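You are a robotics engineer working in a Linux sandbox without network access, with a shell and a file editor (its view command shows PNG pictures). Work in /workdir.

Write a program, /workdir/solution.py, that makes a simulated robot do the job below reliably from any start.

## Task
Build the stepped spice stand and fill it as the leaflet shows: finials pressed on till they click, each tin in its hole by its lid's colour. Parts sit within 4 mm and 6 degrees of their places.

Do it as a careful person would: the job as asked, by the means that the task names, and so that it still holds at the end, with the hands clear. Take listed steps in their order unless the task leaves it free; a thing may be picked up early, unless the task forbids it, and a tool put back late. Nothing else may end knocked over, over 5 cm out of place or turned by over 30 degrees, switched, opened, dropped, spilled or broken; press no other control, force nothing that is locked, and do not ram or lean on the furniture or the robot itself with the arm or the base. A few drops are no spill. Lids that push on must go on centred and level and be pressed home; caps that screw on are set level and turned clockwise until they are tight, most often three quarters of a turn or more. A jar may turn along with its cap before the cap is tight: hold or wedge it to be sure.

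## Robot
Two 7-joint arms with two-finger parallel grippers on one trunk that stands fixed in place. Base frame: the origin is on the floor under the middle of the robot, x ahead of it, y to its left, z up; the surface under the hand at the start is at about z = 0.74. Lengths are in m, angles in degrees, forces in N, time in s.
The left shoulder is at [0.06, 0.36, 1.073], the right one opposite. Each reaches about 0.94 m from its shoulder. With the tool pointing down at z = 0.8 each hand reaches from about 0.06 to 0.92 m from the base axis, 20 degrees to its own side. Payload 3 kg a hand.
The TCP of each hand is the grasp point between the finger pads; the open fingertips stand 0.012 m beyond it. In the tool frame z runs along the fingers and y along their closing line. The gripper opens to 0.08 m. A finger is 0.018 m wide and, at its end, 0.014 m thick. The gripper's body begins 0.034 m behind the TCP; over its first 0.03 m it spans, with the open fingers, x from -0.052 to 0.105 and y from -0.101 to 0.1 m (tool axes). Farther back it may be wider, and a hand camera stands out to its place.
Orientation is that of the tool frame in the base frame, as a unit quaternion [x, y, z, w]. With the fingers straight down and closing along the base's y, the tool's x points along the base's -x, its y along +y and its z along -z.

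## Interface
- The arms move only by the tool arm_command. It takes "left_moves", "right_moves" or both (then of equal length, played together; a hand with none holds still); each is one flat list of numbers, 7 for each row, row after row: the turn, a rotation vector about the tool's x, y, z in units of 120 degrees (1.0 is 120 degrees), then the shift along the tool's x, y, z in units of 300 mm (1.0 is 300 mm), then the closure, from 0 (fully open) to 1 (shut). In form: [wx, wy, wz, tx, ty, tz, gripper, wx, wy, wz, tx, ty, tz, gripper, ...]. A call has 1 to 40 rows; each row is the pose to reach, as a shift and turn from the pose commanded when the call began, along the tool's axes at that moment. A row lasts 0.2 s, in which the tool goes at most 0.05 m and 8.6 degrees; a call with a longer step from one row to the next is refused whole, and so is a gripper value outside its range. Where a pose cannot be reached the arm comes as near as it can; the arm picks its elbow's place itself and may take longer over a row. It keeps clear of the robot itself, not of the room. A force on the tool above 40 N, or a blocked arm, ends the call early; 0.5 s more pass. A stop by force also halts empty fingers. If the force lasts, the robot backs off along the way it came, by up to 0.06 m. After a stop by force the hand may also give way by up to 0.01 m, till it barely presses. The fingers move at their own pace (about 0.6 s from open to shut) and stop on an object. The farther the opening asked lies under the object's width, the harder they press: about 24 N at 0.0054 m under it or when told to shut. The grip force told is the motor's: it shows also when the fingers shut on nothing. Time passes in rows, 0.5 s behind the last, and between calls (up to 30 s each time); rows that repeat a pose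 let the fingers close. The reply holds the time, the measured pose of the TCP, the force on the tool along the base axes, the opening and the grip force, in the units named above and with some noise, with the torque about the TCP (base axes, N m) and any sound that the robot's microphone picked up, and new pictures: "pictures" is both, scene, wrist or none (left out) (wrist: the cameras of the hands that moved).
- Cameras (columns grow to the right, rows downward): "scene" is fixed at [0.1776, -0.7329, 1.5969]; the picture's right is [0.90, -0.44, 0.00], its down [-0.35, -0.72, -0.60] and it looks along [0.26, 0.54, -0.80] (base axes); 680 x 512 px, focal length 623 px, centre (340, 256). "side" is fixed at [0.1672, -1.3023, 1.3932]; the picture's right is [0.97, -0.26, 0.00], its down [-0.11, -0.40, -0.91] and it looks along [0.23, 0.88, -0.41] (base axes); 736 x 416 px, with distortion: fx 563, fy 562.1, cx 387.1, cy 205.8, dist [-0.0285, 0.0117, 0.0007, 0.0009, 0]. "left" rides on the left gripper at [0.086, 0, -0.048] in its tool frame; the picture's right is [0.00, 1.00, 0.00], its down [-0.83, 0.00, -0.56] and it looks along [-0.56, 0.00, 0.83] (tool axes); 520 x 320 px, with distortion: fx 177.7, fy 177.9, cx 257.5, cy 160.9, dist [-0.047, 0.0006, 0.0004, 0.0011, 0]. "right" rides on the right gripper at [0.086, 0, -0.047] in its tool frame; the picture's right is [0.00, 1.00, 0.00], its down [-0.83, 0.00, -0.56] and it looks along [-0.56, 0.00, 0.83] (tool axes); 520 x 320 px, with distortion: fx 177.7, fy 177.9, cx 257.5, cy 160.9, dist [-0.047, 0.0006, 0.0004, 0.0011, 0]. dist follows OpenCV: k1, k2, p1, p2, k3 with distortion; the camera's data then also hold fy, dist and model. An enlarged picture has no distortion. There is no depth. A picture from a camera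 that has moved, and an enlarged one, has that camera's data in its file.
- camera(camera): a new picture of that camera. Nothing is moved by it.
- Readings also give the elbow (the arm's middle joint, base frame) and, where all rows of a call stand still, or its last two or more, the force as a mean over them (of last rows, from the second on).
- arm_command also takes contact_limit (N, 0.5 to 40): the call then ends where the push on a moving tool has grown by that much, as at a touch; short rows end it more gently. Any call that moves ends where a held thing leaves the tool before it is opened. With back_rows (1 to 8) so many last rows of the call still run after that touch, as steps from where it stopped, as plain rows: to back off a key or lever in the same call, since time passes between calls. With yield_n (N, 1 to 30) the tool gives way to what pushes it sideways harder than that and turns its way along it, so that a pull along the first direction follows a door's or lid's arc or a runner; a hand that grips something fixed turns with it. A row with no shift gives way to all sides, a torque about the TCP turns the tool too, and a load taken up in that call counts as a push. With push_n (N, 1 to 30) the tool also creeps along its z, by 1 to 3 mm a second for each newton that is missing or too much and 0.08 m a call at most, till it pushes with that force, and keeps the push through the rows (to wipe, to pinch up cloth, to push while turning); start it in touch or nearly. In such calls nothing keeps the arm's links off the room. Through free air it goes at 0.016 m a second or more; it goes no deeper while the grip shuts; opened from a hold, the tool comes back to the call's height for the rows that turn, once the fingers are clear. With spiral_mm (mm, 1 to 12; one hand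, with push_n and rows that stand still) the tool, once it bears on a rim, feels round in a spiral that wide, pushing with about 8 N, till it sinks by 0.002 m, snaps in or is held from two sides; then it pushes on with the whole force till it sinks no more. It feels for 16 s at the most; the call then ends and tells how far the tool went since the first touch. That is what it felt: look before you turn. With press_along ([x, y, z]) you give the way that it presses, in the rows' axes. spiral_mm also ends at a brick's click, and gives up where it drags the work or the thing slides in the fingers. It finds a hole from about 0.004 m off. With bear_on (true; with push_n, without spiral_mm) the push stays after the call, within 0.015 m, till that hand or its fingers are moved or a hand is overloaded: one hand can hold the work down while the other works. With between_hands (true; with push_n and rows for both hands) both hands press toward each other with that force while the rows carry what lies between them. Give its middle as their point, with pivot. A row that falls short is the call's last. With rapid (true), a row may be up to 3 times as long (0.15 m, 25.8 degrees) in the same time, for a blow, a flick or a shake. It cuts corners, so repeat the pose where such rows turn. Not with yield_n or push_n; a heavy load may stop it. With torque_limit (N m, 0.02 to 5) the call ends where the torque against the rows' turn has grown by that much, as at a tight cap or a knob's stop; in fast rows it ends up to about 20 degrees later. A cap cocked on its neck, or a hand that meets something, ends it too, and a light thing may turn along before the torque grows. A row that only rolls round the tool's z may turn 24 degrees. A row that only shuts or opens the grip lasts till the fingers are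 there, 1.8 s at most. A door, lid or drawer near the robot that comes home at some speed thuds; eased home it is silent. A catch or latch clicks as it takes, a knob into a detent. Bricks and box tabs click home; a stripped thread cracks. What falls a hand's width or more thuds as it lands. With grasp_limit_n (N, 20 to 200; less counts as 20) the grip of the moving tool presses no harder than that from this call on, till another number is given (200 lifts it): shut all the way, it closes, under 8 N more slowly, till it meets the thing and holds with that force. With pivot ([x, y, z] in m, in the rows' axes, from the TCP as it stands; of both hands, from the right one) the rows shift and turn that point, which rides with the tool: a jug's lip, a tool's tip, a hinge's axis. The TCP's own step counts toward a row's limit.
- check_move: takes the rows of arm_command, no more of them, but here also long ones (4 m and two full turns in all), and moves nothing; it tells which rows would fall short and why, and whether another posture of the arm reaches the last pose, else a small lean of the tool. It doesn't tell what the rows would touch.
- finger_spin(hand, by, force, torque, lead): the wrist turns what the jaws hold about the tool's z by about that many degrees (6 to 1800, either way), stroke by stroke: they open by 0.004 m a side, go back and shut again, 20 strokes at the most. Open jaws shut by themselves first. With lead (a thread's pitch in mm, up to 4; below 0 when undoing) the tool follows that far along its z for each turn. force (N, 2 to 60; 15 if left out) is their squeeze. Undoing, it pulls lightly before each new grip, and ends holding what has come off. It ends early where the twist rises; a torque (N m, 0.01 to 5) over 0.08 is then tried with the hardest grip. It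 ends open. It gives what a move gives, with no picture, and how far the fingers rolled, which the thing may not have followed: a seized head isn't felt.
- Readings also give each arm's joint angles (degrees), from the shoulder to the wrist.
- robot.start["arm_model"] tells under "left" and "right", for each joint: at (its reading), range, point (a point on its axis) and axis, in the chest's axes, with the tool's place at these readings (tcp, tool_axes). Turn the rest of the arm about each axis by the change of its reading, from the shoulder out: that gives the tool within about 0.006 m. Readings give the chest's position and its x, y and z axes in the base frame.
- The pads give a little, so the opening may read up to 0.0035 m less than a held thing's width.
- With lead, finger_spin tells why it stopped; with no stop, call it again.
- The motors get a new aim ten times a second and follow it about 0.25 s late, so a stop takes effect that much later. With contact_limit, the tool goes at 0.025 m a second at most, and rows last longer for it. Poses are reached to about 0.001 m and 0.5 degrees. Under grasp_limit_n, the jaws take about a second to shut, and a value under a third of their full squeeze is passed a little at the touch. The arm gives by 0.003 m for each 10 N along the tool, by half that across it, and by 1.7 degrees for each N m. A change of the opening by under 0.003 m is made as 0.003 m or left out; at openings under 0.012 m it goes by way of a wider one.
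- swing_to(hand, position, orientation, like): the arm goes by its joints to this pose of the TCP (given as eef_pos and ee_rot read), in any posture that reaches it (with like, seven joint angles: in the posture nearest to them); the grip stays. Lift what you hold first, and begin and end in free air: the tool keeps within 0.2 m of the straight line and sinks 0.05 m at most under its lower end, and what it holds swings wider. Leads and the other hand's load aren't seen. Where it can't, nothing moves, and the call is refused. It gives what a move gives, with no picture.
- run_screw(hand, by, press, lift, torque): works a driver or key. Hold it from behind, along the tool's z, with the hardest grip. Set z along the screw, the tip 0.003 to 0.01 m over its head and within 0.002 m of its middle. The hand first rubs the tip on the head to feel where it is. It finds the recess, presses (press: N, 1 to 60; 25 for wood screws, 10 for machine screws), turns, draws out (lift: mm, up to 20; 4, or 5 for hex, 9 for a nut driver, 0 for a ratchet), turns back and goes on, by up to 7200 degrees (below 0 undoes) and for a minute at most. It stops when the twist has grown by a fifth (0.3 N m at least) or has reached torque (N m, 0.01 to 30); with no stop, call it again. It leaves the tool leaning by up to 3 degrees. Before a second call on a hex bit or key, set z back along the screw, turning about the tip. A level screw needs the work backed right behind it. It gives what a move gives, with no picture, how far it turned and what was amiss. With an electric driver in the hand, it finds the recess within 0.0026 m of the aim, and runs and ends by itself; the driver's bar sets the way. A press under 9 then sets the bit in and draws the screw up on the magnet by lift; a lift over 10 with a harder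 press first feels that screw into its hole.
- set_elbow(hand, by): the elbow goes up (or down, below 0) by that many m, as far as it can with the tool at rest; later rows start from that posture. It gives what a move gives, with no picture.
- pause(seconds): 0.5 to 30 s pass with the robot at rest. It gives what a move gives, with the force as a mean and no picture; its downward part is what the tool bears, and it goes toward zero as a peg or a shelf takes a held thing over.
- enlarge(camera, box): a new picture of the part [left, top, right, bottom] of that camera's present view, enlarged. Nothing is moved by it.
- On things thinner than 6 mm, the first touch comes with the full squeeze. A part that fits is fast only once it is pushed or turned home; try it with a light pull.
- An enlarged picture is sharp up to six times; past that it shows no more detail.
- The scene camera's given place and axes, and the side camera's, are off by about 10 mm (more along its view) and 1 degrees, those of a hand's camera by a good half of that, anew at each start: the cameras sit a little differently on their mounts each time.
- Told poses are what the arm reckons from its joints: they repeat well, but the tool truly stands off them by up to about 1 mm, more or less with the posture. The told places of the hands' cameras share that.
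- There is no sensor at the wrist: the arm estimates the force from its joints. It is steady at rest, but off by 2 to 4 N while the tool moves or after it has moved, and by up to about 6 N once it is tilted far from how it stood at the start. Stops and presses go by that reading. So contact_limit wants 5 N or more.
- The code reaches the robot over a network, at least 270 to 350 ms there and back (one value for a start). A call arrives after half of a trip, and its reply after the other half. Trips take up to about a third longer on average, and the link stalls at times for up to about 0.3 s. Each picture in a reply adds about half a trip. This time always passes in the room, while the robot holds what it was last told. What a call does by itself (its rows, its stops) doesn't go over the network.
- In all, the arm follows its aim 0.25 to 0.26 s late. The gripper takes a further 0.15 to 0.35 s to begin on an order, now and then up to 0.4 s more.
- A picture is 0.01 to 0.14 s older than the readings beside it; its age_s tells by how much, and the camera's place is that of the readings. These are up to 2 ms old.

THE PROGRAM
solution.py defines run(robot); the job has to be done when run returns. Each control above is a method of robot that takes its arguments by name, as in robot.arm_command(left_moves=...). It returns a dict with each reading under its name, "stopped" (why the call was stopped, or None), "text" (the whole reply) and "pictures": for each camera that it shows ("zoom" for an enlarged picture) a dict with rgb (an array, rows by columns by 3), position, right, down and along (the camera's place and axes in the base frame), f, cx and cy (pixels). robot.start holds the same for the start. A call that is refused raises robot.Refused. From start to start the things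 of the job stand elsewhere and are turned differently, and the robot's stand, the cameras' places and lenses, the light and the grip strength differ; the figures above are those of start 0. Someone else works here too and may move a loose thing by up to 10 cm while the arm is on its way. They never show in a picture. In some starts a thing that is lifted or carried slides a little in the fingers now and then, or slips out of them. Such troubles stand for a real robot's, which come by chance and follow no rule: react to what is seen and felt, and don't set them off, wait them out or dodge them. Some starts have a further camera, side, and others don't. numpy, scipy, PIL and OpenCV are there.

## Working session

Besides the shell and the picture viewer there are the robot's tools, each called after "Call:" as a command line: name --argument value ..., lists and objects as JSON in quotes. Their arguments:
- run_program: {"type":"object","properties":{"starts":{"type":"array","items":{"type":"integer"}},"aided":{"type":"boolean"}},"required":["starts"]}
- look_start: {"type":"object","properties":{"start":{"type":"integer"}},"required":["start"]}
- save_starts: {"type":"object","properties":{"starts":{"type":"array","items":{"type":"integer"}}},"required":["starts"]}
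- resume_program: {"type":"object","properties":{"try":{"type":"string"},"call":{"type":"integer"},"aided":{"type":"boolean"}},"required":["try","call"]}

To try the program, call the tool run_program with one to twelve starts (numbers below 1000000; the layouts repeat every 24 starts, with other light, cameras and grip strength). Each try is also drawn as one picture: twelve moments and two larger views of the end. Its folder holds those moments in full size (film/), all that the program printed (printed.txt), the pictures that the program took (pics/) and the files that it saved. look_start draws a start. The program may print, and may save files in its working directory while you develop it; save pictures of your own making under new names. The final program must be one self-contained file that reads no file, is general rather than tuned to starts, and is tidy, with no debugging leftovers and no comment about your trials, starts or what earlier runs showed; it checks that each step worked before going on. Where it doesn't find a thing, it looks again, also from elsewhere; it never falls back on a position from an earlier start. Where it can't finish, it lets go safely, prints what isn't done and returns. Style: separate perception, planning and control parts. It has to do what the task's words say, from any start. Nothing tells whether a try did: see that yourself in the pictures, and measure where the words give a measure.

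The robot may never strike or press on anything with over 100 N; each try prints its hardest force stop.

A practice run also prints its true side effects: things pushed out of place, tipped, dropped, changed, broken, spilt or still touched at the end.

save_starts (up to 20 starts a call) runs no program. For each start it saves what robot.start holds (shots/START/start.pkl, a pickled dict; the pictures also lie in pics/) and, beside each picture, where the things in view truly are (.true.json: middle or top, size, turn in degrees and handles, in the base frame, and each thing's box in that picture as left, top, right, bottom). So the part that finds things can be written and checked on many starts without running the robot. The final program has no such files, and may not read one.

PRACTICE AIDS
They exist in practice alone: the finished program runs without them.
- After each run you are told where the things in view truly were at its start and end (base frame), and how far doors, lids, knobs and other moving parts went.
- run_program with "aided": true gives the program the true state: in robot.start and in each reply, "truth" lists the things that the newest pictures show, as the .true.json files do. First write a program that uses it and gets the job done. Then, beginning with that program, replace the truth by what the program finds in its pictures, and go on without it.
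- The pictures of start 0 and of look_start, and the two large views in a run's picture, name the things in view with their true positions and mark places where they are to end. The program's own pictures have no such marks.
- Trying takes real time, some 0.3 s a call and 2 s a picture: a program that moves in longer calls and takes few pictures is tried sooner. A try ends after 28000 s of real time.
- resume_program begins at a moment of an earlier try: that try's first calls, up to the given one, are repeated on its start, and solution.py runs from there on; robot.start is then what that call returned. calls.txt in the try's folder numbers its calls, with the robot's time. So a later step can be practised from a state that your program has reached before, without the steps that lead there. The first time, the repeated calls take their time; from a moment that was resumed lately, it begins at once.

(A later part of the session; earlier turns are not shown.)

Call:
run_program --starts '[95,96,97,98,99,100,101,102,103,104,105,106]'

```text
start 95: the program ran to its end; ended at 208 s after 89 calls; force stops 0; side effects: none; picture: runs/070_start95/film.png
truly, at the start (base frame, m): rack plinth middle [0.375, -0.198, 0.769], turned -88.0 degrees; stepped side middle [0.373, -0.398, 0.799], turned -88.0 degrees; stepped side middle [0.375, -0.448, 0.799], turned -88.0 degrees; riser block middle [0.463, -0.525, 0.769], turned 2.0 degrees; holed rail middle [0.508, -0.193, 0.756], turned -88.0 degrees; holed rail middle [0.594, -0.189, 0.756], turned -88.0 degrees; basil tin middle [0.518, 0.021, 0.792], turned -103.0 degrees; caraway tin middle [0.353, 0.137, 0.78], turned 113.0 degrees; chilli tin middle [0.448, 0.085, 0.792], turned -69.0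 degrees; fennel tin middle [0.604, 0.025, 0.792], turned 64.0 degrees; juniper tin middle [0.312, 0.08, 0.792], turned -86.0 degrees; mace tin middle [0.45, 0.018, 0.792], turned -69.0 degrees; mustard tin middle [0.604, 0.189, 0.758], turned -178.0 degrees; nigella tin middle [0.314, 0.013, 0.792], turned -86.0 degrees; sesame tin middle [0.516, 0.088, 0.792], turned -69.0 degrees; sumac tin middle [0.382, 0.016, 0.792], turned -103.0 degrees
truly, at the end (base frame, m): rack plinth middle [0.375, -0.198, 0.769], turned -88.0 degrees; stepped side middle [0.37, -0.019, 0.773], turned 92.0 degrees; stepped side middle [0.375, -0.448, 0.799], turned -88.0 degrees; riser block middle [0.463, -0.525, 0.769], turned 2.0 degrees; holed rail middle [0.508, -0.193, 0.756], turned -88.0 degrees; holed rail middle [0.594, -0.189, 0.756], turned -88.0 degrees; basil tin middle [0.518, 0.021, 0.792], turned -103.0 degrees; caraway tin middle [0.353, 0.137, 0.78], turned 113.0 degrees; chilli tin middle [0.448, 0.085, 0.792], turned -69.0 degrees; fennel tin middle [0.604, 0.025, 0.792], turned 64.0 degrees; juniper tin middle [0.312, 0.08, 0.792], turned -86.0 degrees; mace tin middle [0.45, 0.018, 0.792], turned -69.0 degrees; mustard tin middle [0.604, 0.189, 0.758], turned -178.0 degrees; nigella tin middle [0.314, 0.013, 0.792], turned -86.0 degrees; sesame tin middle [0.516, 0.088, 0.792], turned -69.0 degrees; sumac tin middle [0.355, 0.065, 0.77], turned -167.0 degrees
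left side: the stepped side slipped out of the fingers
left side: no way to take the stepped side
left side: no way to take the stepped side
left side: no way to take the stepped side
left side: no way to take the stepped side
left side: no way to take the stepped side
left side: no way to take the stepped side
left side: no way to take the stepped side
not done: left side, right side, riser, front rail, back rail, front left finial, front right finial, back left finial, back right finial, green tin, brown tin, red tin, teal tin, blue tin, orange tin, yellow tin, black tin, white tin, purple tin
seated 0 t 207.6 cpu 105

start 96: the program ran to its end; ended at 640 s after 346 calls; force stops 0; side effects: none; picture: runs/070_start96/film.png
truly, at the start (base frame, m): rack plinth middle [0.407, -0.065, 0.769], turned -92.0 degrees; stepped side middle [0.392, -0.265, 0.799], turned -92.0 degrees; stepped side middle [0.391, -0.315, 0.799], turned -92.0 degrees; riser block middle [0.448, -0.472, 0.768], turned -71.0 degrees; holed rail middle [0.54, -0.069, 0.756], turned -92.0 degrees; holed rail middle [0.643, -0.068, 0.756], turned -99.0 degrees; basil tin middle [0.564, 0.144, 0.792], turned -107.0 degrees; caraway tin middle [0.43, 0.214, 0.792], turned -90.0 degrees; chilli tin middle [0.499, 0.225, 0.792], turned -1.0 degrees; fennel tin middle [0.663, 0.122, 0.792], turned -6.0 degrees; juniper tin middle [0.362, 0.216, 0.792], turned -90.0 degrees; mace tin middle [0.496, 0.146, 0.792], turned -73.0 degrees; mustard tin middle [0.651, 0.238, 0.792], turned -158.0 degrees; nigella tin middle [0.33, 0.156, 0.792], turned -135.0 degrees; sesame tin middle [0.566, 0.211, 0.792], turned -73.0 degrees; sumac tin middle [0.388, 0.147, 0.792],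 turned 82.0 degrees
truly, at the end (base frame, m): rack plinth middle [0.408, -0.065, 0.769], turned -92.0 degrees; stepped side middle [0.412, 0.072, 0.807], turned -92.0 degrees; stepped side middle [0.405, -0.202, 0.807], turned -91.0 degrees; riser block middle [0.44, -0.066, 0.789], turned -92.0 degrees; holed rail middle [0.378, -0.064, 0.806], turned 89.0 degrees; holed rail middle [0.44, -0.066, 0.841], turned -92.0 degrees; basil tin middle [0.444, 0.035, 0.847], turned -63.0 degrees; caraway tin middle [0.443, -0.015, 0.847], turned -136.0 degrees; chilli tin middle [0.44, -0.065, 0.847], turned -32.0 degrees; fennel tin middle [0.439, -0.117, 0.847], turned -38.0 degrees; juniper tin middle [0.437, -0.167, 0.847], turned -106.0 degrees; mace tin middle [0.381, 0.039, 0.812], turned -29.0 degrees; mustard tin middle [0.379, -0.012, 0.812], turned -159.0 degrees; nigella tin middle [0.379, -0.063, 0.812], turned 149.0 degrees; sesame tin middle [0.377, -0.114, 0.812], turned -59.0 degrees; sumac tin middle [0.376, -0.165, 0.812], turned 21.0 degrees
the stand is built and filled
seated 19 t 639.9 cpu 68

start 97: the program ran to its end; ended at 635 s after 347 calls; force stops 0; side effects: none; picture: runs/070_start97/film.png
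truly, at the start (base frame, m): rack plinth middle [0.456, -0.049, 0.769], turned -91.0 degrees; stepped side middle [0.442, -0.249, 0.799], turned -91.0 degrees; stepped side middle [0.441, -0.299, 0.799], turned -91.0 degrees; riser block middle [0.503, -0.449, 0.768], turned -152.0 degrees; holed rail middle [0.589, -0.052, 0.756], turned -91.0 degrees; holed rail middle [0.675, -0.054, 0.756], turned -91.0 degrees; basil tin middle [0.611, 0.161, 0.792], turned -106.0 degrees; caraway tin middle [0.454, 0.247, 0.792], turned -56.0 degrees; chilli tin middle [0.533, 0.255, 0.792], turned -87.0 degrees; fennel tin middle [0.703, 0.15, 0.792], turned 94.0 degrees; juniper tin middle [0.371, 0.261, 0.792], turned -168.0 degrees; mace tin middle [0.537, 0.19, 0.792], turned -21.0 degrees; mustard tin middle [0.7, 0.26, 0.792], turned 25.0 degrees; nigella tin middle [0.413, 0.15, 0.792], turned 90.0 degrees; sesame tin middle [0.613, 0.254, 0.792], turned 132.0 degrees; sumac tin middle [0.475, 0.164, 0.792], turned -106.0 degrees
truly, at the end (base frame, m): rack plinth middle [0.455, -0.049, 0.769], turned -91.0 degrees; stepped side middle [0.458, 0.088, 0.807], turned -91.0 degrees; stepped side middle [0.451, -0.186, 0.807], turned -92.0 degrees; riser block middle [0.486, -0.05, 0.789], turned -92.0 degrees; holed rail middle [0.424, -0.048, 0.806], turned 89.0 degrees; holed rail middle [0.484, -0.049, 0.841], turned -91.0 degrees; basil tin middle [0.487, 0.052, 0.847], turned -92.0 degrees; caraway tin middle [0.485, 0.001, 0.847], turned -72.0 degrees; chilli tin middle [0.484, -0.05, 0.847], turned -119.0 degrees; fennel tin middle [0.483, -0.101, 0.847], turned 62.0 degrees; juniper tin middle [0.482, -0.152, 0.847], turned 161.0 degrees; mace tin middle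 [0.427, 0.054, 0.812], turned 38.0 degrees; mustard tin middle [0.425, 0.003, 0.812], turned 24.0 degrees; nigella tin middle [0.424, -0.048, 0.812], turned 58.0 degrees; sesame tin middle [0.423, -0.099, 0.812], turned 56.0 degrees; sumac tin middle [0.422, -0.149, 0.812], turned -62.0 degrees
the stand is built and filled
seated 19 t 635.0 cpu 54

start 98: the program ran to its end; ended at 853 s after 437 calls; force stops 0; side effects: none; picture: runs/070_start98/film.png
truly, at the start (base frame, m): rack plinth middle [0.361, -0.088, 0.769], turned -87.0 degrees; stepped side middle [0.361, -0.288, 0.799], turned -87.0 degrees; stepped side middle [0.363, -0.338, 0.799], turned -87.0 degrees; riser block middle [0.399, -0.489, 0.767], turned 155.0 degrees; holed rail middle [0.494, -0.082, 0.756], turned -87.0 degrees; holed rail middle [0.58, -0.078, 0.756], turned -87.0 degrees; basil tin middle [0.501, 0.119, 0.792], turned -143.0 degrees; caraway tin middle [0.341, 0.292, 0.758], turned -179.0 degrees; chilli tin middle [0.431, 0.196, 0.792], turned -68.0 degrees; fennel tin middle [0.58, 0.108, 0.792], turned -153.0 degrees; juniper tin middle [0.268, 0.209, 0.792], turned 87.0 degrees; mace tin middle [0.435, 0.129, 0.792], turned -68.0 degrees; mustard tin middle [0.561, 0.233, 0.792], turned 1.0 degrees; nigella tin middle [0.299, 0.122, 0.792], turned -85.0 degrees; sesame tin middle [0.499, 0.199, 0.792], turned -68.0 degrees; sumac tin middle [0.358, 0.134, 0.792], turned -98.0 degrees
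truly, at the end (base frame, m): rack plinth middle [0.363, -0.09, 0.769], turned -88.0 degrees; stepped side middle [0.358, 0.046, 0.807], turned -88.0 degrees; stepped side middle [0.368, -0.227, 0.807], turned -88.0 degrees; riser block middle [0.393, -0.089, 0.789], turned -88.0 degrees; holed rail middle [0.394, -0.09, 0.841], turned 92.0 degrees; holed rail middle [0.332, -0.092, 0.806], turned -88.0 degrees; basil tin middle [0.391, 0.011, 0.847], turned 156.0 degrees; caraway tin middle [0.392, -0.039, 0.847], turned -158.0 degrees; chilli tin middle [0.394, -0.09, 0.847], turned -127.0 degrees; fennel tin middle [0.397, -0.141, 0.847], turned 164.0 degrees; juniper tin middle [0.396, -0.193, 0.847], turned 44.0 degrees; mace tin middle [0.328, 0.011, 0.812], turned -171.0 degrees; mustard tin middle [0.33, -0.041, 0.812], turned 18.0 degrees; nigella tin middle [0.333, -0.092, 0.812], turned -173.0 degrees; sesame tin middle [0.334, -0.143, 0.812], turned -127.0 degrees; sumac tin middle [0.336, -0.194, 0.812], turned -141.0 degrees
back left finial: the finial slipped out of the fingers
back right finial: the finial isn't where it was
the stand is built and filled
seated 19 t 852.9 cpu 86

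start 99: the program ran to its end; ended at 685 s after 358 calls; force stops 0; side effects: none; picture: runs/070_start99/film.png
truly, at the start (base frame, m): rack plinth middle [0.408, -0.043, 0.769], turned -90.0 degrees; stepped side middle [0.399, -0.243, 0.799], turned -90.0 degrees; stepped side middle [0.4, -0.293, 0.799], turned -90.0 degrees; riser block middle [0.57, -0.392, 0.769], turned -6.0 degrees; holed rail middle [0.541, -0.042, 0.756], turned -90.0 degrees; holed rail middle [0.627, -0.041, 0.756], turned -90.0 degrees; basil tin middle [0.564, 0.153, 0.792], turned -136.0 degrees; caraway tin middle [0.421, 0.237, 0.792], turned -88.0 degrees; chilli tin middle [0.49, 0.341, 0.758], turned -178.0 degrees; fennel tin middle [0.625, 0.172, 0.792], turned -105.0 degrees; juniper tin middle [0.327, 0.291, 0.78], turned 39.0 degrees; mace tin middle [0.489, 0.171, 0.792], turned -71.0 degrees; mustard tin middle [0.625, 0.239, 0.792], turned -105.0 degrees; nigella tin middle [0.332, 0.21, 0.792], turned -160.0 degrees; sesame tin middle [0.557, 0.238, 0.792], turned -71.0 degrees; sumac tin middle [0.403, 0.167, 0.792], turned -139.0 degrees
truly, at the end (base frame, m): rack plinth middle [0.407, -0.044, 0.769], turned -90.0 degrees; stepped side middle [0.408, 0.093, 0.807], turned -90.0 degrees; stepped side middle [0.408, -0.181, 0.807], turned -90.0 degrees; riser block middle [0.438, -0.044, 0.789], turned 90.0 degrees; holed rail middle [0.378, -0.044, 0.806], turned 90.0 degrees; holed rail middle [0.44, -0.045, 0.841], turned -90.0 degrees; basil tin middle [0.441, 0.057, 0.847], turned -90.0 degrees; caraway tin middle [0.441, 0.006, 0.847], turned -102.0 degrees; chilli tin middle [0.44, -0.044, 0.847], turned -63.0 degrees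; fennel tin middle [0.44, -0.095, 0.847], turned -135.0 degrees; juniper tin middle [0.441, -0.146, 0.847], turned 9.0 degrees; mace tin middle [0.377, 0.058, 0.812], turned -160.0 degrees; mustard tin middle [0.378, 0.007, 0.812], turned -104.0 degrees; nigella tin middle [0.379, -0.043, 0.812], turned 140.0 degrees; sesame tin middle [0.378, -0.094, 0.812], turned -145.0 degrees; sumac tin middle [0.379, -0.145, 0.812], turned 161.0 degrees
the stand is built and filled
seated 19 t 684.7 cpu 70

start 100: the program ran to its end; ended at 630 s after 353 calls; force stops 0; side effects: none; picture: runs/070_start100/film.png
truly, at the start (base frame, m): rack plinth middle [0.452, 0.024, 0.769], turned -90.0 degrees; stepped side middle [0.443, -0.176, 0.799], turned -90.0 degrees; stepped side middle [0.443, -0.226, 0.799], turned -90.0 degrees; riser block middle [0.497, -0.379, 0.768], turned -88.0 degrees; holed rail middle [0.585, 0.025, 0.756], turned -90.0 degrees; holed rail middle [0.701, 0.0, 0.756], turned 100.0 degrees; basil tin middle [0.601, 0.238, 0.792], turned -105.0 degrees; caraway tin middle [0.465, 0.304, 0.792], turned -88.0 degrees; chilli tin middle [0.533, 0.305, 0.792], turned -71.0 degrees; fennel tin middle [0.669, 0.239, 0.792], turned -105.0 degrees; juniper tin middle [0.386, 0.323, 0.792], turned -179.0 degrees; mace tin middle [0.533, 0.238, 0.792], turned -71.0 degrees; mustard tin middle [0.702, 0.321, 0.792], turned 163.0 degrees; nigella tin middle [0.38, 0.266, 0.792], turned -13.0 degrees; sesame tin middle [0.601, 0.305, 0.792], turned -71.0 degrees; sumac tin middle [0.465, 0.237, 0.792], turned -105.0 degrees
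truly, at the end (base frame, m): rack plinth middle [0.451, 0.023, 0.769], turned -90.0 degrees; stepped side middle [0.452, 0.16, 0.807], turned -90.0 degrees; stepped side middle [0.452, -0.115, 0.807], turned -90.0 degrees; riser block middle [0.482, 0.022, 0.789], turned -90.0 degrees; holed rail middle [0.422, 0.023, 0.806], turned -90.0 degrees; holed rail middle [0.483, 0.022, 0.841], turned 90.0 degrees; basil tin middle [0.483, 0.125, 0.847], turned -135.0 degrees; caraway tin middle [0.482, 0.074, 0.847], turned -118.0 degrees; chilli tin middle [0.481, 0.022, 0.847], turned -101.0 degrees; fennel tin middle [0.483, -0.028, 0.847], turned -149.0 degrees; juniper tin middle [0.483, -0.079, 0.847], turned 152.0 degrees; mace tin middle [0.422, 0.124, 0.812], turned -40.0 degrees; mustard tin middle [0.422, 0.074, 0.812], turned 163.0 degrees; nigella tin middle [0.423, 0.023, 0.812], turned -88.0 degrees; sesame tin middle [0.423, -0.028, 0.812], turned -161.0 degrees; sumac tin middle [0.423, -0.079, 0.812], turned -179.0 degrees
the stand is built and filled
seated 19 t 629.9 cpu 64

start 101: the program ran to its end; ended at 699 s after 375 calls; force stops 0; side effects: none; picture: runs/070_start101/film.png
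truly, at the start (base frame, m): rack plinth middle [0.459, -0.086, 0.769], turned -92.0 degrees; stepped side middle [0.442, -0.285, 0.799], turned -92.0 degrees; stepped side middle [0.441, -0.335, 0.799], turned -92.0 degrees; riser block middle [0.537, -0.458, 0.769], turned 158.0 degrees; holed rail middle [0.591, -0.09, 0.756], turned -92.0 degrees; holed rail middle [0.677, -0.092, 0.756], turned -92.0 degrees; basil tin middle [0.616, 0.123, 0.792], turned -107.0 degrees; caraway tin middle [0.471, 0.287, 0.758], turned 53.0 degrees; chilli tin middle [0.554, 0.291, 0.758], turned 179.0 degrees; fennel tin middle [0.684, 0.121, 0.792], turned -107.0 degrees; juniper tin middle [0.39, 0.203, 0.792], turned 132.0 degrees; mace tin middle [0.542, 0.112, 0.792], turned -133.0 degrees; mustard tin middle [0.684, 0.197, 0.792], turned 55.0 degrees; nigella tin middle [0.372, 0.133, 0.792], turned 160.0 degrees; sesame tin middle [0.618, 0.19, 0.792], turned -73.0 degrees; sumac tin middle [0.461, 0.12, 0.792], turned -12.0 degrees
truly, at the end (base frame, m): rack plinth middle [0.459, -0.086, 0.769], turned -92.0 degrees; stepped side middle [0.464, 0.051, 0.807], turned -92.0 degrees; stepped side middle [0.455, -0.223, 0.807], turned -91.0 degrees; riser block middle [0.491, -0.087, 0.789], turned -92.0 degrees; holed rail middle [0.491, -0.087, 0.841], turned 88.0 degrees; holed rail middle [0.429, -0.085, 0.806], turned -92.0 degrees; basil tin middle [0.494, 0.014, 0.847], turned -64.0 degrees; caraway tin middle [0.493, -0.037, 0.847], turned -122.0 degrees; chilli tin middle [0.491, -0.088, 0.847], turned 7.0 degrees; fennel tin middle [0.489, -0.138, 0.847], turned -138.0 degrees; juniper tin middle [0.488, -0.189, 0.847], turned 115.0 degrees; mace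 tin middle [0.432, 0.017, 0.812], turned -89.0 degrees; mustard tin middle [0.43, -0.034, 0.812], turned 68.0 degrees; nigella tin middle [0.43, -0.084, 0.812], turned 113.0 degrees; sesame tin middle [0.427, -0.136, 0.812], turned -59.0 degrees; sumac tin middle [0.427, -0.186, 0.812], turned -75.0 degrees
the stand is built and filled
seated 19 t 699.1 cpu 60

start 102: the program ran to its end; ended at 731 s after 371 calls; force stops 0; side effects: none; picture: runs/070_start102/film.png
truly, at the start (base frame, m): rack plinth middle [0.354, -0.156, 0.769], turned -91.0 degrees; stepped side middle [0.34, -0.356, 0.799], turned -91.0 degrees; stepped side middle [0.339, -0.406, 0.799], turned -91.0 degrees; riser block middle [0.524, -0.519, 0.769], turned 5.0 degrees; holed rail middle [0.487, -0.159, 0.756], turned -91.0 degrees; holed rail middle [0.573, -0.16, 0.756], turned -91.0 degrees; basil tin middle [0.509, 0.054, 0.792], turned -106.0 degrees; caraway tin middle [0.369, 0.144, 0.792], turned 152.0 degrees; chilli tin middle [0.432, 0.151, 0.792], turned -81.0 degrees; fennel tin middle [0.583, 0.09, 0.792], turned 170.0 degrees; juniper tin middle [0.271, 0.155, 0.792], turned 109.0 degrees; mace tin middle [0.441, 0.055, 0.792], turned -72.0 degrees; mustard tin middle [0.615, 0.206, 0.758], turned 1.0 degrees; nigella tin middle [0.305, 0.058, 0.792], turned -89.0 degrees; sesame tin middle [0.538, 0.152, 0.792], turned -26.0 degrees; sumac tin middle [0.382, 0.059, 0.792], turned 107.0 degrees
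truly, at the end (base frame, m): rack plinth middle [0.353, -0.155, 0.769], turned -91.0 degrees; stepped side middle [0.355, -0.018, 0.807], turned -91.0 degrees; stepped side middle [0.353, -0.292, 0.807], turned -91.0 degrees; riser block middle [0.385, -0.155, 0.789], turned 89.0 degrees; holed rail middle [0.385, -0.156, 0.841], turned 89.0 degrees; holed rail middle [0.324, -0.155, 0.806], turned -91.0 degrees; basil tin middle [0.385, -0.054, 0.847], turned -62.0 degrees; caraway tin middle [0.385, -0.106, 0.847], turned 106.0 degrees; chilli tin middle [0.385, -0.157, 0.847], turned -112.0 degrees; fennel tin middle [0.385, -0.208, 0.847], turned 156.0 degrees; juniper tin middle [0.384, -0.259, 0.847], turned 64.0 degrees; mace tin middle [0.324, -0.053, 0.812], turned -103.0 degrees; mustard tin middle [0.324, -0.103, 0.812], turned -70.0 degrees; nigella tin middle [0.325, -0.155, 0.812], turned -135.0 degrees; sesame tin middle [0.324, -0.207, 0.812], turned -20.0 degrees; sumac tin middle [0.322, -0.257, 0.812], turned 32.0 degrees
white tin: the white tin slipped out of the fingers
the stand is built and filled
seated 19 t 731.0 cpu 84

start 103: the program ran to its end; ended at 698 s after 375 calls; force stops 0; side effects: none; picture: runs/070_start103/film.png
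truly, at the start (base frame, m): rack plinth middle [0.421, -0.104, 0.769], turned -87.0 degrees; stepped side middle [0.423, -0.304, 0.799], turned -87.0 degrees; stepped side middle [0.426, -0.354, 0.799], turned -87.0 degrees; riser block middle [0.539, -0.481, 0.769], turned -31.0 degrees; holed rail middle [0.554, -0.096, 0.756], turned -87.0 degrees; holed rail middle [0.64, -0.091, 0.756], turned -87.0 degrees; basil tin middle [0.596, 0.092, 0.792], turned 178.0 degrees; caraway tin middle [0.428, 0.2, 0.792], turned -12.0 degrees; chilli tin middle [0.488, 0.181, 0.792], turned -68.0 degrees; fennel tin middle [0.65, 0.104, 0.792], turned -80.0 degrees; juniper tin middle [0.32, 0.273, 0.758], turned -177.0 degrees; mace tin middle [0.492, 0.114, 0.792], turned -68.0 degrees; mustard tin middle [0.654, 0.175, 0.792], turned 148.0 degrees; nigella tin middle [0.356, 0.106, 0.792], turned -85.0 degrees; sesame tin middle [0.554, 0.214, 0.792], turned 168.0 degrees; sumac tin middle [0.424, 0.11, 0.792], turned -102.0 degrees
truly, at the end (base frame, m): rack plinth middle [0.422, -0.104, 0.769], turned -87.0 degrees; stepped side middle [0.431, -0.241, 0.807], turned -87.0 degrees; stepped side middle [0.416, 0.032, 0.807], turned -87.0 degrees; riser block middle [0.453, -0.102, 0.789], turned 93.0 degrees; holed rail middle [0.455, -0.103, 0.841], turned 93.0 degrees; holed rail middle [0.393, -0.106, 0.806], turned -87.0 degrees; basil tin middle [0.449, -0.002, 0.847], turned -149.0 degrees; caraway tin middle [0.452, -0.052, 0.847], turned -54.0 degrees; chilli tin middle [0.456, -0.104, 0.847], turned -80.0 degrees; fennel tin middle [0.458, -0.155, 0.847], turned -77.0 degrees; juniper tin middle [0.461, -0.206, 0.847], turned -2.0 degrees; mace tin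 middle [0.386, -0.004, 0.812], turned -5.0 degrees; mustard tin middle [0.39, -0.054, 0.812], turned -178.0 degrees; nigella tin middle [0.393, -0.105, 0.812], turned -126.0 degrees; sesame tin middle [0.396, -0.156, 0.812], turned 96.0 degrees; sumac tin middle [0.398, -0.207, 0.812], turned -158.0 degrees
the stand is built and filled
seated 19 t 698.3 cpu 82

start 104: the program ran to its end; ended at 633 s after 350 calls; force stops 0; side effects: none; picture: runs/070_start104/film.png
truly, at the start (base frame, m): rack plinth middle [0.426, -0.09, 0.769], turned -88.0 degrees; stepped side middle [0.421, -0.291, 0.799], turned -88.0 degrees; stepped side middle [0.423, -0.341, 0.799], turned -88.0 degrees; riser block middle [0.506, -0.495, 0.767], turned -24.0 degrees; holed rail middle [0.559, -0.087, 0.756], turned -88.0 degrees; holed rail middle [0.645, -0.084, 0.756], turned -88.0 degrees; basil tin middle [0.57, 0.127, 0.792], turned -103.0 degrees; caraway tin middle [0.433, 0.19, 0.792], turned -86.0 degrees; chilli tin middle [0.489, 0.212, 0.792], turned -33.0 degrees; fennel tin middle [0.638, 0.129, 0.792], turned -103.0 degrees; juniper tin middle [0.35, 0.222, 0.792], turned -159.0 degrees; mace tin middle [0.502, 0.125, 0.792], turned -69.0 degrees; mustard tin middle [0.637, 0.196, 0.792], turned -103.0 degrees; nigella tin middle [0.367, 0.121, 0.792], turned -86.0 degrees; sesame tin middle [0.579, 0.214, 0.792], turned -82.0 degrees; sumac tin middle [0.435, 0.123, 0.792], turned -103.0 degrees
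truly, at the end (base frame, m): rack plinth middle [0.426, -0.091, 0.769], turned -88.0 degrees; stepped side middle [0.422, 0.046, 0.807], turned -88.0 degrees; stepped side middle [0.43, -0.228, 0.807], turned -88.0 degrees; riser block middle [0.457, -0.09, 0.789], turned 92.0 degrees; holed rail middle [0.457, -0.091, 0.841], turned 92.0 degrees; holed rail middle [0.395, -0.091, 0.806], turned -88.0 degrees; basil tin middle [0.454, 0.011, 0.847], turned -57.0 degrees; caraway tin middle [0.455, -0.041, 0.847], turned -69.0 degrees; chilli tin middle [0.456, -0.092, 0.847], turned -46.0 degrees; fennel tin middle [0.458, -0.143, 0.847], turned -117.0 degrees; juniper tin middle [0.46, -0.194, 0.847], turned 158.0 degrees; mace tin middle [0.392, 0.01, 0.812], turned -158.0 degrees; mustard tin middle [0.394, -0.041, 0.812], turned -86.0 degrees; nigella tin middle [0.396, -0.091, 0.812], turned -144.0 degrees; sesame tin middle [0.397, -0.142, 0.812], turned -65.0 degrees; sumac tin middle [0.399, -0.193, 0.812], turned -162.0 degrees
the stand is built and filled
seated 19 t 633.0 cpu 57

start 105: the program ran to its end; ended at 661 s after 368 calls; force stops 0; side effects: none; picture: runs/070_start105/film.png
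truly, at the start (base frame, m): rack plinth middle [0.433, -0.044, 0.769], turned -91.0 degrees; stepped side middle [0.42, -0.244, 0.799], turned -91.0 degrees; stepped side middle [0.419, -0.294, 0.799], turned -91.0 degrees; riser block middle [0.433, -0.451, 0.764], turned 180.0 degrees; holed rail middle [0.566, -0.046, 0.756], turned -91.0 degrees; holed rail middle [0.652, -0.048, 0.756], turned -91.0 degrees; basil tin middle [0.588, 0.166, 0.792], turned -106.0 degrees; caraway tin middle [0.453, 0.236, 0.792], turned -89.0 degrees; chilli tin middle [0.521, 0.234, 0.792], turned -72.0 degrees; fennel tin middle [0.656, 0.165, 0.792], turned -106.0 degrees; juniper tin middle [0.368, 0.253, 0.792], turned -6.0 degrees; mace tin middle [0.52, 0.167, 0.792], turned -72.0 degrees; mustard tin middle [0.683, 0.232, 0.792], turned 153.0 degrees; nigella tin middle [0.384, 0.17, 0.792], turned -89.0 degrees; sesame tin middle [0.589, 0.233, 0.792], turned -72.0 degrees; sumac tin middle [0.452, 0.169, 0.792], turned -106.0 degrees
truly, at the end (base frame, m): rack plinth middle [0.433, -0.044, 0.769], turned -91.0 degrees; stepped side middle [0.436, 0.093, 0.807], turned -91.0 degrees; stepped side middle [0.432, -0.181, 0.807], turned -91.0 degrees; riser block middle [0.464, -0.044, 0.789], turned -91.0 degrees; holed rail middle [0.465, -0.045, 0.841], turned 89.0 degrees; holed rail middle [0.404, -0.044, 0.806], turned -91.0 degrees; basil tin middle [0.467, 0.056, 0.847], turned -63.0 degrees; caraway tin middle [0.468, 0.006, 0.847], turned -136.0 degrees; chilli tin middle [0.467, -0.044, 0.847], turned -117.0 degrees; fennel tin middle [0.466, -0.097, 0.847], turned -137.0 degrees; juniper tin middle [0.465, -0.147, 0.847], turned -37.0 degrees; mace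 tin middle [0.405, 0.059, 0.812], turned -43.0 degrees; mustard tin middle [0.405, 0.008, 0.812], turned 152.0 degrees; nigella tin middle [0.404, -0.045, 0.812], turned -151.0 degrees; sesame tin middle [0.403, -0.095, 0.812], turned -148.0 degrees; sumac tin middle [0.403, -0.146, 0.812], turned -167.0 degrees
front rail: the holed rail isn't where it was
the stand is built and filled
seated 19 t 660.8 cpu 71

start 106: the program ran to its end; ended at 730 s after 376 calls; force stops 0; side effects: none; picture: runs/070_start106/film.png
truly, at the start (base frame, m): rack plinth middle [0.542, -0.117, 0.769], turned -91.0 degrees; stepped side middle [0.53, -0.317, 0.799], turned -91.0 degrees; stepped side middle [0.529, -0.367, 0.799], turned -91.0 degrees; riser block middle [0.724, -0.479, 0.769], turned 9.0 degrees; holed rail middle [0.675, -0.118, 0.756], turned -91.0 degrees; holed rail middle [0.761, -0.119, 0.756], turned -91.0 degrees; basil tin middle [0.696, 0.094, 0.792], turned -106.0 degrees; caraway tin middle [0.561, 0.163, 0.792], turned -89.0 degrees; chilli tin middle [0.629, 0.162, 0.792], turned -72.0 degrees; fennel tin middle [0.764, 0.094, 0.792], turned -106.0 degrees; juniper tin middle [0.481, 0.185, 0.792], turned -126.0 degrees; mace tin middle [0.628, 0.095, 0.792], turned -72.0 degrees; mustard tin middle [0.789, 0.181, 0.792], turned 52.0 degrees; nigella tin middle [0.492, 0.097, 0.792], turned -89.0 degrees; sesame tin middle [0.697, 0.161, 0.792], turned -72.0 degrees; sumac tin middle [0.56, 0.096, 0.792], turned -106.0 degrees
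truly, at the end (base frame, m): rack plinth middle [0.543, -0.117, 0.769], turned -91.0 degrees; stepped side middle [0.544, 0.019, 0.807], turned -91.0 degrees; stepped side middle [0.541, -0.255, 0.807], turned -91.0 degrees; riser block middle [0.574, -0.118, 0.789], turned 90.0 degrees; holed rail middle [0.574, -0.118, 0.841], turned 89.0 degrees; holed rail middle [0.512, -0.118, 0.806], turned -91.0 degrees; basil tin middle [0.575, -0.017, 0.847], turned -137.0 degrees; caraway tin middle [0.576, -0.067, 0.847], turned -135.0 degrees; chilli tin middle [0.575, -0.117, 0.847], turned -118.0 degrees; fennel tin middle [0.574, -0.168, 0.847], turned -137.0 degrees; juniper tin middle [0.572, -0.221, 0.847], turned -172.0 degrees; mace tin middle [0.512, -0.015, 0.812], turned -163.0 degrees; mustard tin middle [0.514, -0.067, 0.812], turned -23.0 degrees; nigella tin middle [0.512, -0.117, 0.812], turned -59.0 degrees; sesame tin middle [0.513, -0.169, 0.812], turned -132.0 degrees; sumac tin middle [0.511, -0.221, 0.812], turned -136.0 degrees
purple tin: the purple tin slipped out of the fingers
the stand is built and filled
seated 19 t 729.9 cpu 94
```

```bash
cd /workdir; ls runs/070_start95; grep -v "    arm" runs/070_start95/trace.txt | head -120
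```

```text
calls.txt
dbg
film
film.png
pics
printed.txt
solution.py
trace.txt
  66.1 c38 SURVEY {} [-0.74 -4.36  4.19 -0.16 -0.11 -0.29 -0.01 -0.01] [-4.13  0.03 -7.44  0.5  -0.28  0.57 -0.01  0.02] cpu 26
  93.8 c41 TAKE stepped side right 4.0 [12.  0. 66.] at [ 373.7  -398.79  799.54] lean 0 2 2
 102.4 c45 TOOK stepped side moved [-0.07  0.17  0.05  0.12 -0.1   0.06] cr 0.85  #20
 106.1 c46 TROUBLE insert the stepped side slipped out of the fingers
 113.0 c52 INSPECT [ 0.37 -0.06] gone ['purple tin'] new [('stepped side', [370.0, -20.0, 774.0], 113), ('purple tin', [356.0, 65.0, 770.0], 90)] missing {} #22
 113.0 c52 TROUBLE bring no way to take the stepped side
 150.1 c58 INSPECT [ 0.37 -0.02] gone [] new [] missing {} #26
 150.1 c58 TROUBLE bring no way to take the stepped side
 160.2 c64 INSPECT [ 0.37 -0.02] gone [] new [] missing {} #30
 160.2 c64 TROUBLE bring no way to take the stepped side
 170.1 c70 INSPECT [ 0.37 -0.02] gone [] new [] missing {} #34
 170.1 c70 TROUBLE bring no way to take the stepped side
 180.4 c76 INSPECT [ 0.37 -0.02] gone [] new [] missing {} #38
 180.4 c76 TROUBLE bring no way to take the stepped side
 190.4 c82 INSPECT [ 0.37 -0.02] gone [] new [] missing {} #42
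 190.4 c82 TROUBLE bring no way to take the stepped side
 200.2 c88 INSPECT [ 0.37 -0.02] gone [] new [] missing {} #46
 200.2 c88 TROUBLE bring no way to take the stepped side
 207.6 c89 END 0
```

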